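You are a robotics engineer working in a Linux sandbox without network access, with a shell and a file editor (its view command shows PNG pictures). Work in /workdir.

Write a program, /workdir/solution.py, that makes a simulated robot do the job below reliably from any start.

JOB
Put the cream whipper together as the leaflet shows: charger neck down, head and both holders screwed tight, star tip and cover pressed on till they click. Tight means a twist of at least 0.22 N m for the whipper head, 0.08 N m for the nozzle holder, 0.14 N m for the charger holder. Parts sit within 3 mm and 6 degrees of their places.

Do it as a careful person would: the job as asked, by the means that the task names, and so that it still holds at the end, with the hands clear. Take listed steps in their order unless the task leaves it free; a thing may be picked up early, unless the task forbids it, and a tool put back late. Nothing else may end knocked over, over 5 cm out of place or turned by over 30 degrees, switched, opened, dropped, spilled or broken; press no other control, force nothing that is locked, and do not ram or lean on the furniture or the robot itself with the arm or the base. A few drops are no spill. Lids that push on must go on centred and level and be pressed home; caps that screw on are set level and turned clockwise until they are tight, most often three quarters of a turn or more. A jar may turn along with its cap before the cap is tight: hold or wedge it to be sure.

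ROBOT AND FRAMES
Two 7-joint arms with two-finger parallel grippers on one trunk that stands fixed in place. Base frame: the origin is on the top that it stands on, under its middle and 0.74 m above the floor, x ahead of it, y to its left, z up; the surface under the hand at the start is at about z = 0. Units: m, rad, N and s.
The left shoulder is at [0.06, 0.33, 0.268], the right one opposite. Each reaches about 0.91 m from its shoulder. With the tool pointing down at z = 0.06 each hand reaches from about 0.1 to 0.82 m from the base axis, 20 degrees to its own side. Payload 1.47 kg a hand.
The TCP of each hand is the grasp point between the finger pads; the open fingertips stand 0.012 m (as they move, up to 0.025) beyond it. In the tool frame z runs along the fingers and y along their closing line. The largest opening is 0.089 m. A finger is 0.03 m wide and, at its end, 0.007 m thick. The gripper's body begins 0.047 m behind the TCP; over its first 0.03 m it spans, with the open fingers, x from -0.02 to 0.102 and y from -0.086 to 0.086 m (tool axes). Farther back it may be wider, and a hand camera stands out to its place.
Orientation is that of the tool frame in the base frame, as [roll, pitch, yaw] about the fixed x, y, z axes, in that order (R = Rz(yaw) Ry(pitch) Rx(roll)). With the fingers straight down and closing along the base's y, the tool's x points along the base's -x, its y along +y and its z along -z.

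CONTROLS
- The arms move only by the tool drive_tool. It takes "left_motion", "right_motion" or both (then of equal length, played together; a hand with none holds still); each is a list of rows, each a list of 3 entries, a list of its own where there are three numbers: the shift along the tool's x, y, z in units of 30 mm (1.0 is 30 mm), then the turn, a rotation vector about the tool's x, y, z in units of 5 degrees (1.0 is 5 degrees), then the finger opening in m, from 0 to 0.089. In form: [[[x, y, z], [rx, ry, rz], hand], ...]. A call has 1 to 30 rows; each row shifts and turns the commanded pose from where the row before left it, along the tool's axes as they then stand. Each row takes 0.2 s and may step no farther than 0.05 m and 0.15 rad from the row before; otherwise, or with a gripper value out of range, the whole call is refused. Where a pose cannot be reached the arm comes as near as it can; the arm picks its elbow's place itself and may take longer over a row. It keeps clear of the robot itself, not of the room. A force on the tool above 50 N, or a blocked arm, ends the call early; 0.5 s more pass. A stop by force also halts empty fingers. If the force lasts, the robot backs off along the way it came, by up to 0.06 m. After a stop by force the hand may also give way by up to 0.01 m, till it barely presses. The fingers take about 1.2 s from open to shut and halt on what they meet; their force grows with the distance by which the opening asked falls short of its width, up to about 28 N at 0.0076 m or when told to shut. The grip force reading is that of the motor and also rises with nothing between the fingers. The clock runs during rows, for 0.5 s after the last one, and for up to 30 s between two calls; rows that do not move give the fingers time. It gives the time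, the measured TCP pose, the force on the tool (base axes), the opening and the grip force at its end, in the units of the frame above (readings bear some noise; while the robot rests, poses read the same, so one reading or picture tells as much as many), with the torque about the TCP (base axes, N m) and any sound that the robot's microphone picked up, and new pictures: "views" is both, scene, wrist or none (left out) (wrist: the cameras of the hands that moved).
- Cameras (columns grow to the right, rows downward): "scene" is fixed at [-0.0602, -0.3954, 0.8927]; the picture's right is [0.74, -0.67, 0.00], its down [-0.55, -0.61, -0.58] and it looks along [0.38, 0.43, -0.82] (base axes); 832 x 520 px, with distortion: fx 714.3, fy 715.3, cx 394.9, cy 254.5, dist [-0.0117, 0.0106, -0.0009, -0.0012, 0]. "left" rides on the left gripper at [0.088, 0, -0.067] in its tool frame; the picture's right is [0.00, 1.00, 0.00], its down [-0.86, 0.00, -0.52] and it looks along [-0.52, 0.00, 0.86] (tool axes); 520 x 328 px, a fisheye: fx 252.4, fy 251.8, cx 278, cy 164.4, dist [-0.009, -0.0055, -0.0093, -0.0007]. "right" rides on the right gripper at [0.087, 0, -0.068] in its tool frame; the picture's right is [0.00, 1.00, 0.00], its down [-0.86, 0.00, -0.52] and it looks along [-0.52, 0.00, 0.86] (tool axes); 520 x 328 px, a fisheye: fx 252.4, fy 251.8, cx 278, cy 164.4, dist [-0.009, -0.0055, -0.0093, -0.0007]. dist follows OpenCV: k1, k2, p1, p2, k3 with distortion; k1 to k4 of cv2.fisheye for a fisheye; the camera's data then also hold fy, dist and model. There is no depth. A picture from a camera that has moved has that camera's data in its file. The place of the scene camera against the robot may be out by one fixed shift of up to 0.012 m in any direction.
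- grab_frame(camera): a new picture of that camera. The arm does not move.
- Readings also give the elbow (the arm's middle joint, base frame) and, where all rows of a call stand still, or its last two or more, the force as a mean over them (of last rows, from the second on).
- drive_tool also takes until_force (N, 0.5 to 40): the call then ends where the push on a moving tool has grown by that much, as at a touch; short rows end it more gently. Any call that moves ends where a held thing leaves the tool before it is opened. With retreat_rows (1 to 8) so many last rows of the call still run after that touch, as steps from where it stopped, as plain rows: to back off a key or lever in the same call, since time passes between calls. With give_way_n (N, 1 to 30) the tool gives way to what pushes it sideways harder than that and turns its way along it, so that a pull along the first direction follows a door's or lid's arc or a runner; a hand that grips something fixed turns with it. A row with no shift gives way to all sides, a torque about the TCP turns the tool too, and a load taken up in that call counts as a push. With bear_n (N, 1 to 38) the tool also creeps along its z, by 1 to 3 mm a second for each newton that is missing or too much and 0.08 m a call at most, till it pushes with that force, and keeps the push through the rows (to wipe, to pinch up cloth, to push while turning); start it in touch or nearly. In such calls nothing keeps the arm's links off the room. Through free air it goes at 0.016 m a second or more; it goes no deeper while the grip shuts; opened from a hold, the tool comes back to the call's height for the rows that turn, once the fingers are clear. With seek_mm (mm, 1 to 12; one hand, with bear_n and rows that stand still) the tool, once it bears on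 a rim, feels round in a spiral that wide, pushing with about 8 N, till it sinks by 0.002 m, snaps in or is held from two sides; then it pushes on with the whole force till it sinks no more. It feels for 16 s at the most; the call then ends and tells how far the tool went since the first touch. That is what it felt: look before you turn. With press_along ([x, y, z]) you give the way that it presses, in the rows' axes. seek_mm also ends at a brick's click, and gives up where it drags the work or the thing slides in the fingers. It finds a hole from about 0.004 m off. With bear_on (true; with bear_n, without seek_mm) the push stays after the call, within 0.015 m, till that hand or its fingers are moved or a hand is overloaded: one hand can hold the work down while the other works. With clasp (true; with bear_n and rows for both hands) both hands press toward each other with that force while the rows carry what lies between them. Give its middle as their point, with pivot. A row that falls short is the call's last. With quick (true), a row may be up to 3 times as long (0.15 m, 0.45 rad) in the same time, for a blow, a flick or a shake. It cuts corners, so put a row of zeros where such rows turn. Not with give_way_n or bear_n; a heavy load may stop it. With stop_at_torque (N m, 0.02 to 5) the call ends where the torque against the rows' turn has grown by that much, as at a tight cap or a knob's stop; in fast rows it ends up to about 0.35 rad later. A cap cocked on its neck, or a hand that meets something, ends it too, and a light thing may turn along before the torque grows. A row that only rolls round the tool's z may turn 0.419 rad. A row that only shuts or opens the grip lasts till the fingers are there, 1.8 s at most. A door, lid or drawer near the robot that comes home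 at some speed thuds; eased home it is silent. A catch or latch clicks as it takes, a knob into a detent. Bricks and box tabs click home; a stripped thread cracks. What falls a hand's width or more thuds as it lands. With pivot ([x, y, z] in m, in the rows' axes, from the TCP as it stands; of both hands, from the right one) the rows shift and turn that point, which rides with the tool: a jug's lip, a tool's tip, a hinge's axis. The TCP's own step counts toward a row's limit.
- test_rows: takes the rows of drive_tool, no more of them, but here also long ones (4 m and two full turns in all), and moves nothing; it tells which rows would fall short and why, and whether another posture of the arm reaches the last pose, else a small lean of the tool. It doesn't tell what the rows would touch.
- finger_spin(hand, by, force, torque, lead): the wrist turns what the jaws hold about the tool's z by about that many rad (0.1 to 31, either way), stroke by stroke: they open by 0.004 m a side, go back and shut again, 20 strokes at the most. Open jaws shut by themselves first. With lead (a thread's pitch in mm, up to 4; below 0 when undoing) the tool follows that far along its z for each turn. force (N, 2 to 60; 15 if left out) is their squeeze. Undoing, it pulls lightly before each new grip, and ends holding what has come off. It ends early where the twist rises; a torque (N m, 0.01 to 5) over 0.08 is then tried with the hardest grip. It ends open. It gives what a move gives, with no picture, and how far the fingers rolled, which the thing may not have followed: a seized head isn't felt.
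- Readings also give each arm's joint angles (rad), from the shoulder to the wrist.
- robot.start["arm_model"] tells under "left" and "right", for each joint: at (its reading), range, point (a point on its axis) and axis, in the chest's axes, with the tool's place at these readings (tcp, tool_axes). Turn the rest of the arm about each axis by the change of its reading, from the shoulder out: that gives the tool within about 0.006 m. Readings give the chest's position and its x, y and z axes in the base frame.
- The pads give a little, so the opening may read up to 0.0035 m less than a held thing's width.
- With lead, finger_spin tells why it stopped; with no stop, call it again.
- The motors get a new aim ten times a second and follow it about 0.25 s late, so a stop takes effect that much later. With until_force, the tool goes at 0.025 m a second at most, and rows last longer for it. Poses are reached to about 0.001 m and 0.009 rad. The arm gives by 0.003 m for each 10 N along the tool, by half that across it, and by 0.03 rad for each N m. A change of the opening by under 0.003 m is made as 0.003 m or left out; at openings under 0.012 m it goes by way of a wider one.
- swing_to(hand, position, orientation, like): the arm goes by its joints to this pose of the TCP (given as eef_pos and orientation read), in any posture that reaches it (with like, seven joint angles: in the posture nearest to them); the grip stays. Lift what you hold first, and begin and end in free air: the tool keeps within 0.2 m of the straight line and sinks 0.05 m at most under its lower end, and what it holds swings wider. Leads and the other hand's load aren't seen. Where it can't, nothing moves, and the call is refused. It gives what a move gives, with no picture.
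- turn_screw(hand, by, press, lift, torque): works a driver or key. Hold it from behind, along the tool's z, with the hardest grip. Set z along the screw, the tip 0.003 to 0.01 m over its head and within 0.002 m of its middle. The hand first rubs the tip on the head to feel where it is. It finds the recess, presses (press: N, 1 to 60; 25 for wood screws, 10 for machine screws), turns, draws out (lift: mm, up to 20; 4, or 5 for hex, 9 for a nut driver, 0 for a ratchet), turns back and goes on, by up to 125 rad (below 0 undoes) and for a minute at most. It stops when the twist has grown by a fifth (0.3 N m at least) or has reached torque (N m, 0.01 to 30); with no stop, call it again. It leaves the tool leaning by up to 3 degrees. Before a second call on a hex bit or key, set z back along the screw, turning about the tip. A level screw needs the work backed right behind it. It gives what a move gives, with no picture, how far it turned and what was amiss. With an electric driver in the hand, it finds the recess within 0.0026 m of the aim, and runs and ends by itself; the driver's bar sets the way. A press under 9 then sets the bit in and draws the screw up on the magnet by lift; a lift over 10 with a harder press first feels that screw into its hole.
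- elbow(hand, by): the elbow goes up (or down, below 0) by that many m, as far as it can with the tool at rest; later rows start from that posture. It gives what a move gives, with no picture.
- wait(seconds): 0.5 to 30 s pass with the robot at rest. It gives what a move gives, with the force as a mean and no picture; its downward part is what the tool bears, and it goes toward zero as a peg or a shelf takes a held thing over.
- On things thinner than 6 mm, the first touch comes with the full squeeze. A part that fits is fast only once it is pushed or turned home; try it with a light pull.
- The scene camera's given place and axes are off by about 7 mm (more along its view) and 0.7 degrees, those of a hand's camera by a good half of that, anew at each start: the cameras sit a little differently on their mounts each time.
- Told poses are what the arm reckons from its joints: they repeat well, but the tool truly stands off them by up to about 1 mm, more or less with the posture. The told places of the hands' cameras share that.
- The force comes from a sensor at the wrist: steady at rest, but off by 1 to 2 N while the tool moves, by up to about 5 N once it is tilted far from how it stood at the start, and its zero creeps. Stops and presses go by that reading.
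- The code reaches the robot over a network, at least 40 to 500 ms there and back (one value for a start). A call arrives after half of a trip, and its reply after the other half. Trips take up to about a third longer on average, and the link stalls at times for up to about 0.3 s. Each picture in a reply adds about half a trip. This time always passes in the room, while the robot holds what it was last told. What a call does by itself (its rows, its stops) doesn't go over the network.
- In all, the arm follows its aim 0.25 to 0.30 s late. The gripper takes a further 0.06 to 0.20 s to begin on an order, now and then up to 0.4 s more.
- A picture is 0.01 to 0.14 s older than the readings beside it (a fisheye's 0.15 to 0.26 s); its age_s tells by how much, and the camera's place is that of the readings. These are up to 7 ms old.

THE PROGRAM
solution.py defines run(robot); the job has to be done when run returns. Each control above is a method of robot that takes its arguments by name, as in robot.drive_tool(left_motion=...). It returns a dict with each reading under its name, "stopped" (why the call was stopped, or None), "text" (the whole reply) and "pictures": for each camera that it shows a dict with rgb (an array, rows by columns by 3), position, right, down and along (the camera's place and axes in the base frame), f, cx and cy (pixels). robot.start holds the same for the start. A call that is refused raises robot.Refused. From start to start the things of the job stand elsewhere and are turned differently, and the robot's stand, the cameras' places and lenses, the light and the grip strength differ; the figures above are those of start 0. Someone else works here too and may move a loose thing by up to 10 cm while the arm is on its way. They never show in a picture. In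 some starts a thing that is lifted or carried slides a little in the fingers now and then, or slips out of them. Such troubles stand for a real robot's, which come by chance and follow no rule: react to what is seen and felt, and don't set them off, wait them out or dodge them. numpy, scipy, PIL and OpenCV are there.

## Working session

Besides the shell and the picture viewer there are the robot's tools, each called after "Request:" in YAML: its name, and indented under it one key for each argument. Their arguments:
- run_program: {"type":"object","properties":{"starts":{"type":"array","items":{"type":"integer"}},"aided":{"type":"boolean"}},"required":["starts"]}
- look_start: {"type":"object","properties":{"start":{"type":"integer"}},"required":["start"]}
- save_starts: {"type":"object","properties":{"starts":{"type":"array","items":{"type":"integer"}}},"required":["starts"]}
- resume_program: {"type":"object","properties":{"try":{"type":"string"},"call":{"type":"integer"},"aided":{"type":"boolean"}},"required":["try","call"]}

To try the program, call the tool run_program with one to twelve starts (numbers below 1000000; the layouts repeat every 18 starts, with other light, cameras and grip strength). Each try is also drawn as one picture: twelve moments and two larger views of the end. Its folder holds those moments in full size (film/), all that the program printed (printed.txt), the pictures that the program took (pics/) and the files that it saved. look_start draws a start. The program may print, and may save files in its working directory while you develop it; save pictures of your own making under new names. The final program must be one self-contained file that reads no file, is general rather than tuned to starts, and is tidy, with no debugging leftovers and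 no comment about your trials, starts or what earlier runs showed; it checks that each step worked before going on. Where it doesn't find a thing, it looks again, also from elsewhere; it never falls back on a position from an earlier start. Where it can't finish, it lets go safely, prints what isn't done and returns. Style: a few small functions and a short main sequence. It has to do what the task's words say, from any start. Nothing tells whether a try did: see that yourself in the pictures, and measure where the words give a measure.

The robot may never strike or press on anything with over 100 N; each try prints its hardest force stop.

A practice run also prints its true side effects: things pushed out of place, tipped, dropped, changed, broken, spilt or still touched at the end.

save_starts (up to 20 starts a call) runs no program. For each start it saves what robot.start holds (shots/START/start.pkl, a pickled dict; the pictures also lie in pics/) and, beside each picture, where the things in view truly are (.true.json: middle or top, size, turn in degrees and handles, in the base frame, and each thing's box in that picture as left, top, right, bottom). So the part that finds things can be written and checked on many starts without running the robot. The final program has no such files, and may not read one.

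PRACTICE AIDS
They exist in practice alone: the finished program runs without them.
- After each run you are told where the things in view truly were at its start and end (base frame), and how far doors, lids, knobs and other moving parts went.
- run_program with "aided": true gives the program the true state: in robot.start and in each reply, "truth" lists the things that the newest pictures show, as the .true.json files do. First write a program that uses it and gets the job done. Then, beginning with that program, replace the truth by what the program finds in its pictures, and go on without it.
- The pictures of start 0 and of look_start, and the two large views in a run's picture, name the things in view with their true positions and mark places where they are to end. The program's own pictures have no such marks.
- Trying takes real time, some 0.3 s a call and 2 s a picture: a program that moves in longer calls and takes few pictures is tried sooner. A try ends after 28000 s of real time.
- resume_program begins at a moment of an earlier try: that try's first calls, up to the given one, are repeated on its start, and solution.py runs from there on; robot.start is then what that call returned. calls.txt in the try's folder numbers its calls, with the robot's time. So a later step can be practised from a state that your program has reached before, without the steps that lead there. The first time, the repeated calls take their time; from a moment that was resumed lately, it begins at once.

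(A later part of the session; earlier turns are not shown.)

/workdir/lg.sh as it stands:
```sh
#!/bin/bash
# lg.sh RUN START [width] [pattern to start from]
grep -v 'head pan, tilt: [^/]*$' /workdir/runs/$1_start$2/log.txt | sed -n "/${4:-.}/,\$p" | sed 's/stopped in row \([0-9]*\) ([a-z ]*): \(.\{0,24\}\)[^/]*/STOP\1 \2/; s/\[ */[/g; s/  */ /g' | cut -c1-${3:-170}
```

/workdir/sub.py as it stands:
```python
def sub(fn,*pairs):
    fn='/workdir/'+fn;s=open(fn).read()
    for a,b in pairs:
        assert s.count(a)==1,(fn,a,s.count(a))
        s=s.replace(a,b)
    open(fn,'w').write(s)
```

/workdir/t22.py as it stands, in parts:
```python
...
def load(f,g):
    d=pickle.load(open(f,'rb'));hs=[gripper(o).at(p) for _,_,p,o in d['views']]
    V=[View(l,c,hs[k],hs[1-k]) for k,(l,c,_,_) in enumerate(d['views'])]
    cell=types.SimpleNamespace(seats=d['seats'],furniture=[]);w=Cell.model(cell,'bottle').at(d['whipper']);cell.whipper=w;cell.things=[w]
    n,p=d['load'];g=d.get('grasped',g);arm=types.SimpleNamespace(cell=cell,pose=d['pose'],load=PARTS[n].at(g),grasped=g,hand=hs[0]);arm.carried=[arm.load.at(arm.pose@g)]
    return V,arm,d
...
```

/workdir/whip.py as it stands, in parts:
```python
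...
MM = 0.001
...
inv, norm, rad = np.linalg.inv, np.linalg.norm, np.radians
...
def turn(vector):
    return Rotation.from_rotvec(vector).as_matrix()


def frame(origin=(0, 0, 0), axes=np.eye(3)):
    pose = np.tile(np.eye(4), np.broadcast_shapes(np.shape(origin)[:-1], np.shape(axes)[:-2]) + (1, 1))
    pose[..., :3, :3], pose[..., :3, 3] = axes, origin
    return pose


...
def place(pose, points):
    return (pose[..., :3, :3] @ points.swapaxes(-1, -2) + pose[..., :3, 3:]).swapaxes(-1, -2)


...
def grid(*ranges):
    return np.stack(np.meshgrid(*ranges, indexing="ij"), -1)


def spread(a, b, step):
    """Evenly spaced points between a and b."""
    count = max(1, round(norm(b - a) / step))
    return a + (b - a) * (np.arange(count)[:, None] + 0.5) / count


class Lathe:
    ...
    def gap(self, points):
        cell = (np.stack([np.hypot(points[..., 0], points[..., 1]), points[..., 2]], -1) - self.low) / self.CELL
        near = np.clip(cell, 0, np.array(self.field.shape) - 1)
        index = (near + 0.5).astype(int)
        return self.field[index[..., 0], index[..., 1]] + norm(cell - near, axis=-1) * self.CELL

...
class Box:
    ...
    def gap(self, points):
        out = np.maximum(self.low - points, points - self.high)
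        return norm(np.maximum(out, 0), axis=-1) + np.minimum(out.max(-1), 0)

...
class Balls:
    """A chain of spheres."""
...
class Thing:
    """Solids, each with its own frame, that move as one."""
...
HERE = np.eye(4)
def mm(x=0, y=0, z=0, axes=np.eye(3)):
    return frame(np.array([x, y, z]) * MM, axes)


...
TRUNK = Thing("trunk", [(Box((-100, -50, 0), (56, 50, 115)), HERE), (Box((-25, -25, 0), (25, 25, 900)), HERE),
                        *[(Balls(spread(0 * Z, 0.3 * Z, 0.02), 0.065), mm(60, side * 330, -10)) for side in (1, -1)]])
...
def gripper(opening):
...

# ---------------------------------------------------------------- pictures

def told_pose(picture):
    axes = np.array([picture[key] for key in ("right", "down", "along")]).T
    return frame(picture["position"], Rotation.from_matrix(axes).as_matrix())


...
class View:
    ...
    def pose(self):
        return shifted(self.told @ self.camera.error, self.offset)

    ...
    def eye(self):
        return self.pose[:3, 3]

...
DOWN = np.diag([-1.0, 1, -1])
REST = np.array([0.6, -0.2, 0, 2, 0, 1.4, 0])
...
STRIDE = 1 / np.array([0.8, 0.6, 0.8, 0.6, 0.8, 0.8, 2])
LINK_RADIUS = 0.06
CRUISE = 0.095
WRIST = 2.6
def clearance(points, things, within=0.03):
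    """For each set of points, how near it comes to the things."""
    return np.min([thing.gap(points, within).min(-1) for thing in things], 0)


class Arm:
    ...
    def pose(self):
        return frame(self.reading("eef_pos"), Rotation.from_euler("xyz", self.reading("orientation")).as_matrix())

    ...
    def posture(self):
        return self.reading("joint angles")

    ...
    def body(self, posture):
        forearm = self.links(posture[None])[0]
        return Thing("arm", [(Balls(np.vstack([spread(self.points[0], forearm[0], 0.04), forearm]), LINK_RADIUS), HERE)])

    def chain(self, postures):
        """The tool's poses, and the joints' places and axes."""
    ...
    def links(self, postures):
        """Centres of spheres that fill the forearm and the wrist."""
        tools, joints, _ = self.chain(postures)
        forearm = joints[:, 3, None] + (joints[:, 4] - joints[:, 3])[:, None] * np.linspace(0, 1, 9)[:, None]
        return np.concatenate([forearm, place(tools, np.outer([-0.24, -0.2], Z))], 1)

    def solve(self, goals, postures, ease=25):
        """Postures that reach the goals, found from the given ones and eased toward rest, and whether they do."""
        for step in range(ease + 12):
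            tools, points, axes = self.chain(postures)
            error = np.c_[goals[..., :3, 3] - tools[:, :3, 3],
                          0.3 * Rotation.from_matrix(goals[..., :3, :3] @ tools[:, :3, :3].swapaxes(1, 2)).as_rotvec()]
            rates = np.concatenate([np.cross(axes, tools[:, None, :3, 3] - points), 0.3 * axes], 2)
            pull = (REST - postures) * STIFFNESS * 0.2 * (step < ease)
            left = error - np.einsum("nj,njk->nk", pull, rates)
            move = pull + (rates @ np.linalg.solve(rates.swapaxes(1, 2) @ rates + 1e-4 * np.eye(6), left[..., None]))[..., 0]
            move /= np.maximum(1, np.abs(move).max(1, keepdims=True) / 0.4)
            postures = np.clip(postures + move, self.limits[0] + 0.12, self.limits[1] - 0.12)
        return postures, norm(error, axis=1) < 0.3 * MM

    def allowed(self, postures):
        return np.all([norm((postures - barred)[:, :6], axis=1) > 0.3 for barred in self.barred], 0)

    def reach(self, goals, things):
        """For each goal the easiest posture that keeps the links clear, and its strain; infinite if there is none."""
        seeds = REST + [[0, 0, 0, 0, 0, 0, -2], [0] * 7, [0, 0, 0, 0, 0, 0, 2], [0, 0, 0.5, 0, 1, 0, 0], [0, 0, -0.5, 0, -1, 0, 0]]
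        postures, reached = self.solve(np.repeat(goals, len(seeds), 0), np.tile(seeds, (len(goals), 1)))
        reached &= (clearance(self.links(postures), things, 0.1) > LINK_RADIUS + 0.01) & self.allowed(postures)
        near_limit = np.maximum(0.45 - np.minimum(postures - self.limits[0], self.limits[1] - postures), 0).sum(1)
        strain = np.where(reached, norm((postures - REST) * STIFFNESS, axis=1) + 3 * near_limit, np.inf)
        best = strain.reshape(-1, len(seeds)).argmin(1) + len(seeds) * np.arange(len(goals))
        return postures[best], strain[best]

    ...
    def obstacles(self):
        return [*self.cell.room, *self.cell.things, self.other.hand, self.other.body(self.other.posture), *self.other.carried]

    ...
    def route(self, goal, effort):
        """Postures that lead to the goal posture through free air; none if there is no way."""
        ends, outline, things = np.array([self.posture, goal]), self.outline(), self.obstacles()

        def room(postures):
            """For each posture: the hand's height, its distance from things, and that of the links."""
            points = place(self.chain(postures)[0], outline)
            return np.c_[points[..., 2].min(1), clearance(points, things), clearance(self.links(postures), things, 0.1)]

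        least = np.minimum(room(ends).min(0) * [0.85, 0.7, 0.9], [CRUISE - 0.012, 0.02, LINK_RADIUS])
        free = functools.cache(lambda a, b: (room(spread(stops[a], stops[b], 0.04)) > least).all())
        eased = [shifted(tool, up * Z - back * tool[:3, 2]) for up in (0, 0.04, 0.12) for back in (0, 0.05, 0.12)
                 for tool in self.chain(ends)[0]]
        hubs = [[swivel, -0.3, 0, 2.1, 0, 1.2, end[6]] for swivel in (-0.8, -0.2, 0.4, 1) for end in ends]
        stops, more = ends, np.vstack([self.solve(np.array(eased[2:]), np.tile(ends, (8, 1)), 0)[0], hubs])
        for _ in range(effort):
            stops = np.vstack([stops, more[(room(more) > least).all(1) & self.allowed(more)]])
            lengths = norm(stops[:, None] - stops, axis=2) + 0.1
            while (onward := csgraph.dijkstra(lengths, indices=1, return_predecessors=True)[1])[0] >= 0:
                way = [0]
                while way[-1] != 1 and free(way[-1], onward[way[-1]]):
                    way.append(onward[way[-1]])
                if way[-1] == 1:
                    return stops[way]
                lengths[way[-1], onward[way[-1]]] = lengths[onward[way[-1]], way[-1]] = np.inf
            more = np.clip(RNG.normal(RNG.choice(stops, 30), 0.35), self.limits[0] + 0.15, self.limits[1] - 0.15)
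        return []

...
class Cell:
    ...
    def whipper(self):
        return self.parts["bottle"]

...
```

View /tmp/o.png

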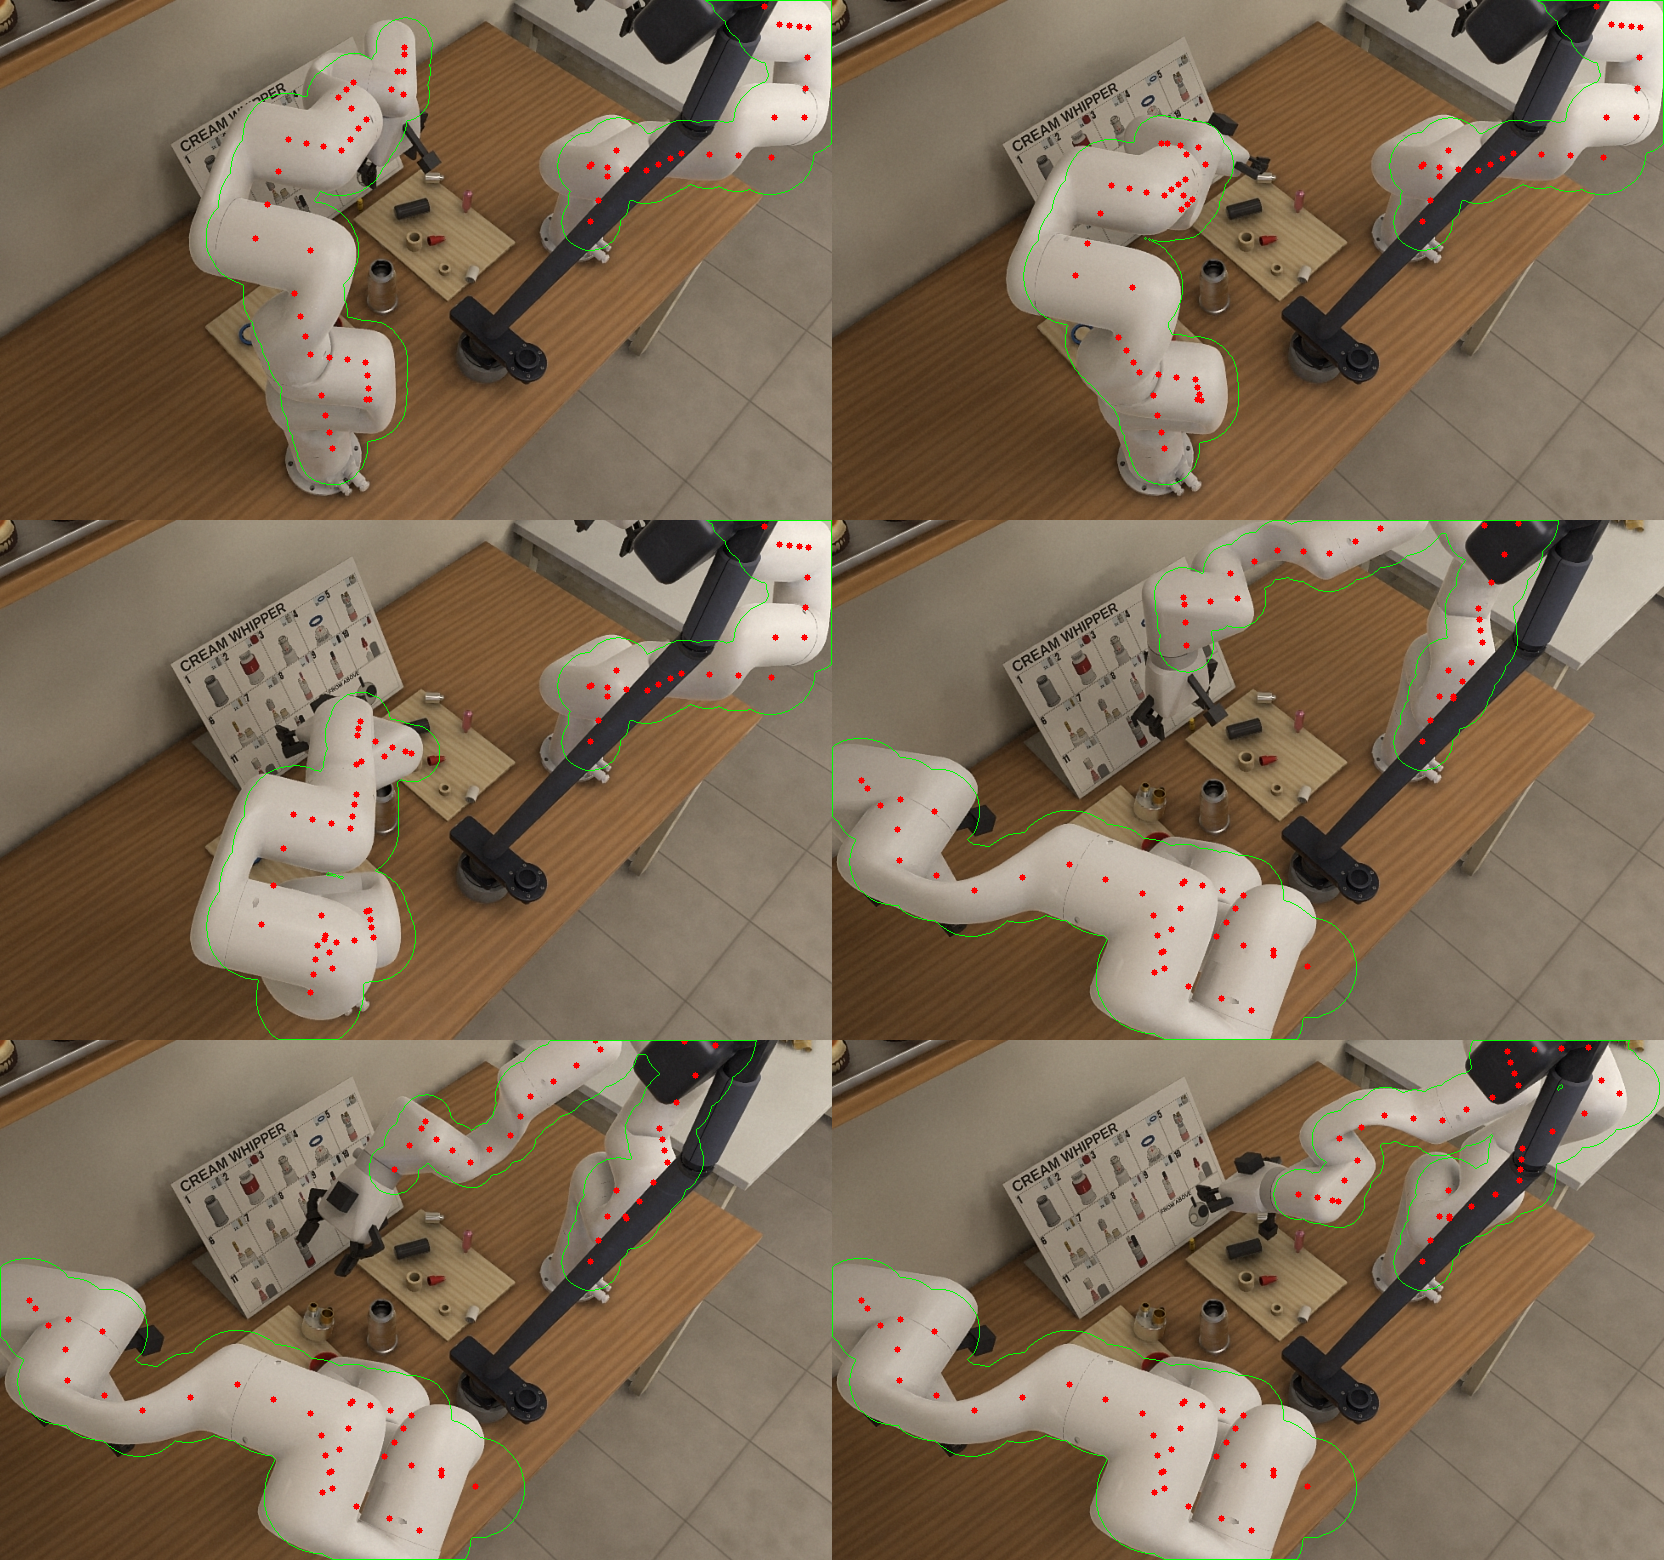

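```bash
cd /workdir && cp -r src src_ctx8 && python - <<'E'
from sub import sub
sub('src/d_arms.py',
('''LINK_RADIUS = 0.06
''','''LINK_RADIUS = 0.05
# The middle line of an arm, which swerves aside at its joints: a joint, and steps from it along the seven axes in mm.
SPINE = np.array([(1, 0, 65, 0, 0, 0, 0, 0), (1, 0, 65, 130, 0, 0, 0, 0), (1, 0, 0, 140, 0, 0, 0, 0), (3, 0, 0, 0, 0, 0, 0, 0),
                  (3, 0, 0, 0, -70, 0, 0, 0), (4, 0, 0, 0, -65, -250, 0, 0), (4, 0, 0, 0, 0, -250, 0, 0), (4, 0, 0, 0, 0, -140, 0, 0),
                  (4, 0, 0, 0, 0, -70, -48, 0), (4, 0, 0, 0, 0, 0, -48, 0), (4, 0, 0, 0, 0, 0, 0, 0), (6, 0, 0, 0, 0, 0, 0, -100),
                  (6, 0, 0, 0, 0, 0, 0, -10)])
'''),
('''        forearm = self.links(posture[None])[0]
        return Thing("arm", [(Balls(np.vstack([spread(self.points[0], forearm[0], 0.04), forearm]), LINK_RADIUS), HERE)])
''','''        return Thing("arm", [(Balls(self.links(posture[None])[0], LINK_RADIUS), HERE)])
'''),
('''        """Centres of spheres that fill the forearm and the wrist."""
        tools, joints, _ = self.chain(postures)
        forearm = joints[:, 3, None] + (joints[:, 4] - joints[:, 3])[:, None] * np.linspace(0, 1, 9)[:, None]
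        return np.concatenate([forearm, place(tools, np.outer([-0.24, -0.2], Z))], 1)

    def solve(self, goals, postures, ease=25):
        """Postures that reach the goals, found from the given ones and eased toward rest, and whether they do."""
''','''        """Centres of spheres that fill the arm, from the shoulder to the wrist."""
        _, joints, axes = self.chain(postures)
        bends = joints[:, SPINE[:, 0]] - self.outward * MM * SPINE[:, 1:] @ axes
        return ndimage.zoom(np.eye(len(SPINE)), (37 / len(SPINE), 1), order=1) @ bends

    def leeway(self, postures, things):
        """For each posture, how far the arm keeps from the things, and its wrist and hand from its shoulder."""
        links = self.links(postures)
        far_end = np.concatenate([links[:, 24:], place(self.chain(postures)[0], np.outer([-0.11, -0.07], Z))], 1)
        own = norm(links[:, :8, None] - far_end[:, None], axis=-1).min((1, 2), initial=1) - LINK_RADIUS + 0.02
        return np.minimum(clearance(links[:, 8:], things, 0.1), own) - LINK_RADIUS

    def solve(self, goals, postures, rest=REST, ease=25):
        """Postures that reach the goals, found from the given ones and eased toward rest, and whether they do."""
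'''),
('''            pull = (REST - postures)''','''            pull = (rest - postures)'''),
('''        postures, reached = self.solve(np.repeat(goals, len(seeds), 0), np.tile(seeds, (len(goals), 1)))
        reached &= (clearance(self.links(postures), things, 0.1) > LINK_RADIUS + 0.01) & self.allowed(postures)
''','''        postures, reached = self.solve(np.repeat(goals, len(seeds), 0), np.tile(seeds, (len(goals), 1)))
        reached &= (self.leeway(postures, things) > 0.015) & self.allowed(postures)
'''),
('''clearance(self.links(postures), things, 0.1)]''','''self.leeway(postures, things)]'''),
('''[CRUISE - 0.012, 0.02, LINK_RADIUS])''','''[CRUISE - 0.012, 0.02, 0.02])'''),
('''np.tile(ends, (8, 1)), 0)[0]''','''np.tile(ends, (8, 1)), ease=0)[0]'''),
)
E
./build.sh; cat > t33.py <<'E'
import pickle,sys,numpy as np
from whip import *
np.set_printoptions(precision=2,suppress=True,linewidth=200)
cell,n,tr=pickle.load(open(f'runs/047_start9/ck_cover.pkl','rb'))
arm=cell.arms[0]
for q in ([1.22,0.48,0.23,2.,-0.16,0.69,2.61],[1.17,0.31,0.29,1.94,-0.11,0.92,2.57]):
    q=np.array(q)[None]
    print(arm.leeway(q,[TRUNK]),((TRUNK.gap(arm.links(q)[0],0.3)-0.05)*1e3).round())
for a in cell.arms: print(a.leeway(a.posture[None],a.obstacles()))
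E
python t33.py; ./lg.sh 047 3 200 '=== head' | head -32
```

```text
[0.04] [-50. -42. -15.  21.  15.  13.  15.  67. 120. 107. 123. 141. 160. 138. 123. 116.  95.  73.  52.  51.  51.  52.  70.  88. 108. 113. 120. 127. 114. 101.  89.  84.  60.  38.  38.  38.  38.]
[0.04] [-50. -43. -16.  20.  14.  12.  14.  66. 119. 138. 151. 166. 181. 154. 132. 116.  95.  75.  55.  45.  43.  45.  62.  80. 100. 107. 115. 125. 112.  99.  88. 107.  88.  69.  55.  44.  39.]
[0.05]
[0.05]
=== head #254 t396 wall801
 note head 0.51 at[291.8 23.2 38.4] err[-0.2 0.2 1.4] tilt13/13
 note bottle 0.54 at[224. -106.5 67.9] err[-1.1 -0.5 1.9] tilt1/0
 #270 review head cpu1
 plan head left lean0 z15 w57+16 cpu0
 #280 picked head o57.7
 #288 find_in_hand head 0.48 d[0. -0. -0.6] err[0.4 0.8 1. ] tilt1/0 | whipper 0.52 d[0.1 0.1 0. ] err[0.3 0. 0. ] tilt0/0 rel[-1.5 0.2 152.4] tilt0.9
 #293 find_in_hand head 0.50 d[0. 0.1 -0.5] err[-0. 0.3 0.3] tilt0/1 | whipper 0.50 d[-0.2 0.2 0. ] err[0.7 0.1 0. ] tilt0/0 rel[0.2 0.4 138.6] tilt0.2
 #334 lower True z117.3 F[0.1 0.5 -1.4]
 #340 inspect head 0.49 d[-0.1 0.2 0.3] err[0.6 0.8 1.1] tilt8/8 | whipper 0.66 d[-0.2 -0.3 0. ] err[0.5 -0.2 0. ] tilt0/0 rel[-0.9 -0.1 115.7] tilt7.7
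 #340 > screw_tight
 #349 524s w1078 bottle_held swing l p[418.3 309. 313.5] F[-0.9 -0.8 0.8] Mz0.150 o69.6 g0 j7 -2.24 the left forearm leant on something, up to 23 N / stops so far: 1 / stopped (left hand): the arm was
 #349 TROUBLE stopped (left hand): the arm was blocked (forearm on something outside); the commanded pose is now the measured one <run>fit_part>screw_tight>bottle_held>go>swing>
Trouble with the head: stopped (left hand): the arm was blocked (forearm on something outside); the commanded pose is now the measured one.
 #349 > take_stock
 #350 526s w1080 take_stock swing l p[338.9 436.3 337.2] F[-0.1 -0.3 0.6] Mz0.030 o69.6 g0 j7 -2.13 stops so far: 1
 #351 527s w1081 take_stock swing l p[219.5 520.1 350.3] F[-0.6 0.4 0.1] Mz0.000 o69.6 g0 j7 -2.02 stops so far: 1
 #352 530s w1084 look_round swing r p[350.3 -319.1 301.8] F[-0.5 0.3 0. ] Mz0.020 o88.8 g0 j7 -0.96 stops so far: 1
 #353 532s w1086 look_round swing r p[271. -78. 199.5] F[-0.4 0.7 0. ] Mz0.060 o88.8 g0 j7 0.11 stops so far: 1
 #354 533s w1087 look wait r {'seconds': 0.5} p[271. -78.5 199.9] F[-0.3 0.5 0. ] Mz0.040 o88.8 g0 j7 0.11 stops so far: 1
 #356 535s w1090 look_round swing r p[197. -79. 199.6] F[-0.2 0.7 0. ] Mz0.000 o88.8 g0 j7 -1.05 stops so far: 1
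 #357 536s w1091 look wait r {'seconds': 0.5} p[197. -79. 199.5] F[-0.1 0.7 -0.3] Mz-0.010 o88.8 g0 j7 -1.05 stops so far: 1
 #359 539s w1095 look_round swing r p[229.8 -126.7 207.7] F[-0.5 0.7 0. ] Mz0.030 o88.8 g0 j7 0.17 stops so far: 1
 #360 541s w1097 look_round swing r p[258.1 -151.5 239.5] F[-0.6 0.7 0. ] Mz-0.030 o88.8 g0 j7 1.36 stops so far: 1
 #361 542s w1097 look_round swing r p[258. -151. 199.2] F[-0.8 0.4 -0.1] Mz-0.030 o88.8 g0 j7 1.30 stops so far: 1
 #362 543s w1098 look wait r {'seconds': 0.5} p[258. -151. 199.5] F[-0.6 0.5 0.1] Mz-0.020 o88.8 g0 j7 1.30 stops so far: 1
 note bottle 0.37 at[232.8 -111. 86.9] err[-1.1 -1.3 0.5] tilt1/0
 #363 review bottle cpu7
 #363 inspect head 0.46 d[-0.1 0.2 -0.5] err[-0.9 -0.5 1.5] tilt8/8 | whipper 0.65 d[-0.1 0.4 0. ] err[-1.1 -1.2 0. ] tilt0/0 rel[-0.7 0.3 116. ] tilt7.6
 #363 > screw_tight
 #364 554s w1117 bottle_held swing r p[311.7 -323.5 277.8] F[-0.5 0.4 0.2] Mz-0.010 o88.8 g0 j7 -0.37 stops so far: 1
 #365 556s w1120 bottle_held swing r p[219.4 -520.1 350.6] F[-0.5 1. 0. ] Mz0.010 o88.8 g0 j7 -2.02 stops so far: 1
```

```bash
cd /workdir && cat >> t33.py <<'E'
r=cell.arms[1];print(r.pose[:3,3],r.posture)
goal=frame((0.22,-0.52,0.35),turn(-rad(90)*Z)@DOWN);qp=r.reach(goal[None],cell.room)[0][0];print(qp)
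for q in ([1.22,0.48,0.23,2.,-0.16,0.69,2.61],[1.17,0.31,0.29,1.94,-0.11,0.92,2.57]):
    q=np.array(q)[None];print(arm.leeway(q,[r.body(qp)]),r.body(qp).gap(place(arm.chain(q)[0][0],gripper(37).surface),0.2).min())
# start 3
cell,n,tr=pickle.load(open(f'runs/047_start3/ck_head.pkl','rb'))
arm=cell.arms[0];print('front',cell.furniture[2].pose[:3,3],cell.furniture[2].pose[:3,0],cell.whipper.pose[:3,3])
park=arm.reach(frame((0.22,0.52,0.35),turn(rad(90)*Z)@DOWN)[None],cell.room)[0][0]
holds = mm(0, 0, 82, turn(rad(np.arange(0, 360, 5))[:, None] * Z) @ turn(rad(90.5) * Y) @ DOWN) @ frame(-0.015 * Z)
qs,st=arm.reach(cell.whipper.pose@holds@frame(-0.06*Z),[TABLE])
for q,s in zip(qs,st):
    if np.isfinite(s) and q[6]<-2:
        d=q-park;cnt=int(np.abs(d*STRIDE).max())+1;T=arm.chain(park+d*np.arange(1,cnt+1)[:,None]/cnt)[0]
        if norm(T[0,:3,3]-[.339,.4407,.3402])<0.06:
            print(q,s,T[:,:3,3].round(3).tolist());path=park+d*np.linspace(0,1,11)[:,None]
            for t in cell.room+cell.furniture[2:]: print('   ',t.name,(arm.leeway(path,[t])*1e3).round())
E
python t33.py | tail -n +5; grep -E "^  #(36[6-9]|37[0-3]) " runs/047_start3/calls_full.txt | cut -c1-130
```

```text
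[ 0.22 -0.52  0.35] [-0.16 -0.89 -0.41  2.31 -0.31  1.67 -2.03]
[-0.18 -0.88 -0.4   2.32 -0.3   1.66 -2.04]
[-0.01] 0.04740393515808215
[-0.] -0.012280831272206298
front [ 0.43 -0.07  0.  ] [ 1.   -0.02 -0.  ] [ 0.22 -0.11  0.  ]
[ 0.52  1.4   0.36  0.84  0.67  2.15 -2.32] 1.8184557889280397 [[0.362, 0.413, 0.357], [0.448, 0.223, 0.28], [0.412, 0.023, 0.171], [0.299, -0.107, 0.081]]
    table [50. 50. 50. 50. 50. 50. 50. 50. 50. 50. 29.]
    trunk [50. 50. 50. 50. 50. 50. 50. 50. 50. 50. 50.]
    wall and shelf [ 50.  26.  -2. -21. -51. -26. -34. -44. -33.  -5.  37.]
    leaflet [ 50.  50.  50.  50.  50.  50.  37. -20. -48. -51. -50.]
[ 0.47  1.28  0.32  1.06  0.71  2.04 -2.39] 1.7093324861478247 [[0.354, 0.414, 0.347], [0.435, 0.235, 0.27], [0.406, 0.041, 0.165], [0.299, -0.1, 0.081]]
    table [50. 50. 50. 50. 50. 50. 50. 50. 50. 50. 29.]
    trunk [50. 50. 50. 50. 50. 50. 50. 50. 50. 50. 50.]
    wall and shelf [ 50.  32.   8.  -9. -39. -12. -21. -34. -27.  -1.  39.]
    leaflet [ 50.  50.  50.  50.  50.  50.  41. -22. -51. -45. -47.]
[ 0.43  1.19  0.3   1.24  0.76  1.95 -2.44] 1.6368777851165757 [[0.348, 0.414, 0.338], [0.425, 0.242, 0.262], [0.399, 0.054, 0.161], [0.298, -0.094, 0.081]]
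    table [50. 50. 50. 50. 50. 50. 50. 50. 50. 50. 29.]
    trunk [50. 50. 50. 50. 50. 50. 50. 50. 50. 50. 50.]
    wall and shelf [ 50.  37.  16.  -0. -29.  -3.  -8. -23. -18.   5.  43.]
    leaflet [ 50.  50.  50.  50.  50.  50.  50. -21. -48. -50. -45.]
[ 0.4   1.11  0.28  1.39  0.81  1.88 -2.49] 1.5854668373064003 [[0.343, 0.412, 0.331], [0.415, 0.246, 0.254], [0.392, 0.063, 0.157], [0.297, -0.087, 0.081]]
    table [50. 50. 50. 50. 50. 50. 50. 50. 50. 50. 29.]
    trunk [50. 50. 50. 50. 50. 50. 50. 50. 50. 50. 50.]
    wall and shelf [ 50.  41.  23.   8. -16.   6.   5. -11.  -8.  13.  50.]
    leaflet [ 50.  50.  50.  50.  50.  50.  50. -14. -49. -51. -49.]
[ 0.37  1.03  0.27  1.52  0.86  1.81 -2.54] 1.5498373605795281 [[0.339, 0.41, 0.324], [0.406, 0.248, 0.247], [0.384, 0.07, 0.154], [0.295, -0.081, 0.081]]
    table [50. 50. 50. 50. 50. 50. 50. 50. 50. 50. 29.]
    trunk [50. 50. 50. 50. 50. 50. 50. 50. 50. 50. 50.]
    wall and shelf [50. 44. 30. 15. -4. 17. 17.  2.  4. 23. 50.]
    leaflet [ 50.  50.  50.  50.  50.  50.  50.  -2. -51. -52. -52.]
[ 0.34  0.97  0.26  1.65  0.92  1.74 -2.59] 1.5276585030365832 [[0.336, 0.408, 0.318], [0.398, 0.249, 0.241], [0.376, 0.075, 0.151], [0.292, -0.075, 0.081]]
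    table [50. 50. 50. 50. 50. 50. 50. 50. 50. 50. 29.]
    trunk [50. 50. 50. 50. 50. 50. 50. 50. 50. 50. 50.]
    wall and shelf [50. 47. 36. 22.  7. 29. 30. 15. 17. 36. 50.]
    leaflet [ 50.  50.  50.  50.  50.  50.  50.  14. -45. -44. -49.]
[ 2.31 -1.45 -2.03  2.46  0.4   0.57 -2.34] 2.7145166453191396 [[0.34, 0.437, 0.34], [0.419, 0.303, 0.316], [0.42, 0.121, 0.234], [0.262, -0.042, 0.081]]
    table [50. 50. 50. 50. 50. 50. 50. 50. 50. 50. 29.]
    trunk [50. 50. 50. 50. 50. 50. 50. 50. 50. 50. 50.]
    wall and shelf [50. 50. 50. 50. 50. 50. 50. 50. 50. 50. 50.]
    leaflet [50. 50. 50. 50. 50. 50. 50. 50. 50. 45. 36.]
[ 2.26 -1.46 -2.03  2.55  0.49  0.46 -2.44] 2.7235300043461046 [[0.342, 0.433, 0.339], [0.42, 0.298, 0.319], [0.42, 0.12, 0.236], [0.256, -0.039, 0.081]]
    table [50. 50. 50. 50. 50. 50. 50. 50. 50. 50. 29.]
    trunk [50. 50. 50. 50. 50. 50. 50. 50. 50. 50. 50.]
    wall and shelf [50. 50. 50. 50. 50. 50. 50. 50. 50. 50. 50.]
    leaflet [50. 50. 50. 50. 50. 50. 50. 50. 50. 50. 50.]
[ 2.12 -1.61 -2.05  2.7   0.56  0.2  -2.59] 2.8997733148793094 [[0.379, 0.398, 0.341], [0.446, 0.197, 0.277], [0.244, -0.034, 0.081]]
    table [50. 50. 50. 50. 50. 50. 50. 50. 50. 50. 29.]
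    trunk [50. 50. 50. 50. 50. 50. 50. 50. 50. 50. 50.]
    wall and shelf [50. 50. 50. 50. 50. 50. 50. 50. 50. 50. 50.]
    leaflet [50. 50. 50. 50. 50. 50. 50. 50. 50. 50. 50.]
[ 2.03 -1.73 -2.1   2.78  0.48  0.05 -2.6 ] 3.5341671054372177 [[0.382, 0.412, 0.34], [0.455, 0.214, 0.27], [0.237, -0.033, 0.081]]
    table [50. 50. 50. 50. 50. 50. 50. 50. 50. 50. 29.]
    trunk [50. 50. 50. 50. 50. 50. 50. 50. 50. 50. 41.]
    wall and shelf [50. 50. 50. 50. 50. 50. 50. 50. 50. 50. 50.]
    leaflet [50. 50. 50. 50. 50. 50. 50. 50. 50. 50. 50.]
[ 1.95 -1.84 -2.18  2.84  0.4  -0.1  -2.63] 4.244695468238943 [[0.384, 0.428, 0.338], [0.464, 0.231, 0.26], [0.231, -0.032, 0.081]]
    table [50. 50. 50. 50. 50. 50. 50. 50. 50. 50. 20.]
    trunk [50. 50. 50. 50. 50. 50. 50. 50. 50. 50. 15.]
    wall and shelf [50. 50. 50. 50. 50. 50. 50. 50. 50. 50. 50.]
    leaflet [50. 50. 50. 50. 50. 50. 50. 50. 50. 50. 50.]
  #366 558s w1122 bottle_held swing l  p[340.3 436.8 339.6] F[-0.6 -0.7  0.3] Mz0.070 o69.6 g0 j7 -2.10 stops so far: 1
  #367 560s w1124 bottle_held swing l  p[419.4 300.4 315.1] F[-0.8 -0.8  0.5] Mz0.130 o69.6 g0 j7 -2.18 stops so far: 1
  #368 561s w1125 bottle_held swing l  p[418.7 119.2 233.3] F[-1.1 -1.   0.8] Mz0.140 o69.6 g0 j7 -2.27 stops so far: 1
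  #369 563s w1127 bottle_held swing l  p[261.5 -42.5  81.5] F[-1.3 -0.8  0.6] Mz0.120 o69.6 g0 j7 -2.30 stops so far: 1
  #370 564s w1128 look wait r {'seconds': 0.5} p[ 219.4 -520.   350.5] F[-0.4  0.4  0.2] Mz0.010 o88.8 g0 j7 -2.02 stops so far: 1
  #372 565s w1130 bottle_held drive l  p[262.8 -40.4  80.8] F[-1.3 -0.8  0.5] Mz0.120 o69.6 g0 j7 -2.30 stops so far: 1
  #373 568s w1133 bottle_held drive l {'until_force': 5} p[232.5 -91.8  82.3] F[-1.3 -0.7  0.5] Mz0.130 o69.6 g0 j7 -2.31 stops so
```

View /workdir/runs/047_start3/film.png

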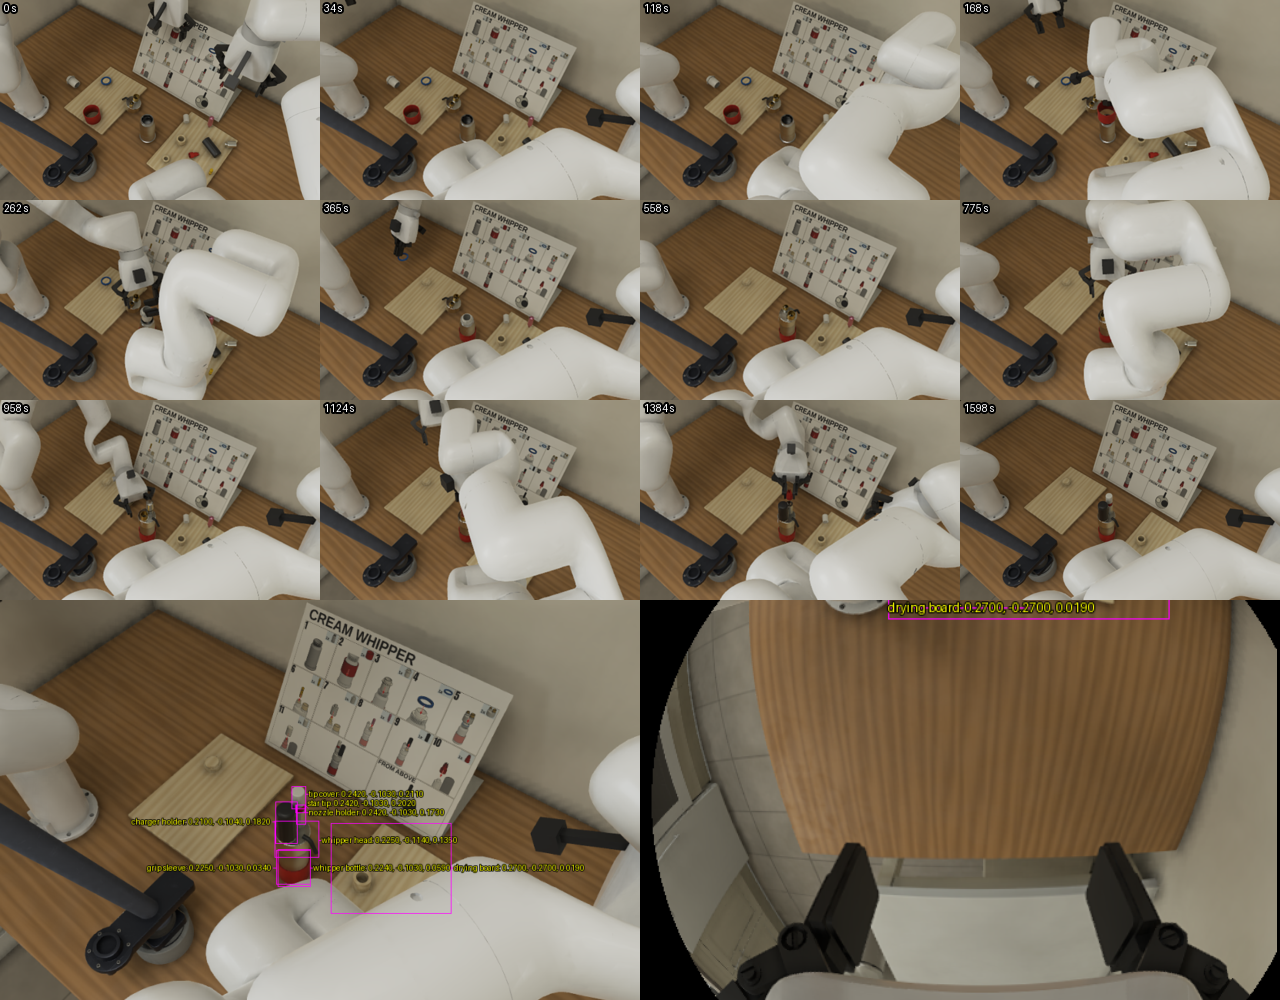

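```bash
cd /workdir && cat > t34.py <<'E'
import pickle,sys,numpy as np,cv2
from whip import *
GT=pickle.load(open('gt.pkl','rb'))
ims=[]
for st in range(18):
    pic=pickle.load(open(f'shots/{st}/start.pkl','rb'))['pictures']['scene']
    R=np.array([pic['right'],pic['down'],pic['along']])
    g=grid(np.arange(0.9,-0.5,-0.005),np.arange(1.0,-1.0,-0.005),[0])[:,:,0]
    l=(g-pic['position'])@R.T;px=(l[...,:2]/np.maximum(l[...,2:],1e-3)*pic['f']+[pic['cx'],pic['cy']]).astype(np.float32)
    im=cv2.remap(pic['rgb'][...,::-1].copy(),px,None,cv2.INTER_LINEAR)
    for y in np.arange(-0.8,0.9,0.2): c=int(round((1-y)/0.005));im[::4,c]=(0,255,0)
    for x in np.arange(-0.4,0.9,0.2): r=int(round((0.9-x)/0.005));im[r,::4]=(0,255,0)
    F=GT[st]['F'][2][:3,3]
    cv2.putText(im,f'{st} {F[0]:.2f} {F[1]:.2f}',(5,270),0,0.5,(0,255,255));ims.append(im)
ims+=[0*ims[0]]*2
cv2.imwrite('/tmp/o.png',np.vstack([np.hstack(ims[i:i+4]) for i in range(0,20,4)]))
cell,n,tr=pickle.load(open(f'runs/047_start3/ck_head.pkl','rb'));arm=cell.arms[0]
park=arm.reach(frame((0.22,0.52,0.35),turn(rad(90)*Z)@DOWN)[None],cell.room)[0][0];q=np.array([2.31,-1.45,-2.03,2.46,0.4,0.57,-2.34])
for t in (0,0.25,0.5,0.75,1):
    L=arm.links((park+(q-park)*t)[None])[0];print(t,L[L[:,1].argmax()].round(3),L[L[:,0].argmin()].round(3),L[L[:,2].argmax()].round(3))
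E
python t34.py
```

```text
0 [0.131 0.529 0.597] [-0.164  0.376  0.47 ] [0.22 0.52 0.6 ]
0.25 [0.198 0.584 0.506] [-0.135  0.519  0.408] [0.272 0.558 0.549]
0.5 [0.098 0.643 0.377] [-0.054  0.403  0.319] [0.089 0.611 0.433]
0.75 [0.144 0.624 0.274] [-0.004  0.338  0.268] [0.146 0.606 0.342]
1 [0.275 0.542 0.218] [0.012 0.374 0.268] [0.154 0.433 0.285]
```

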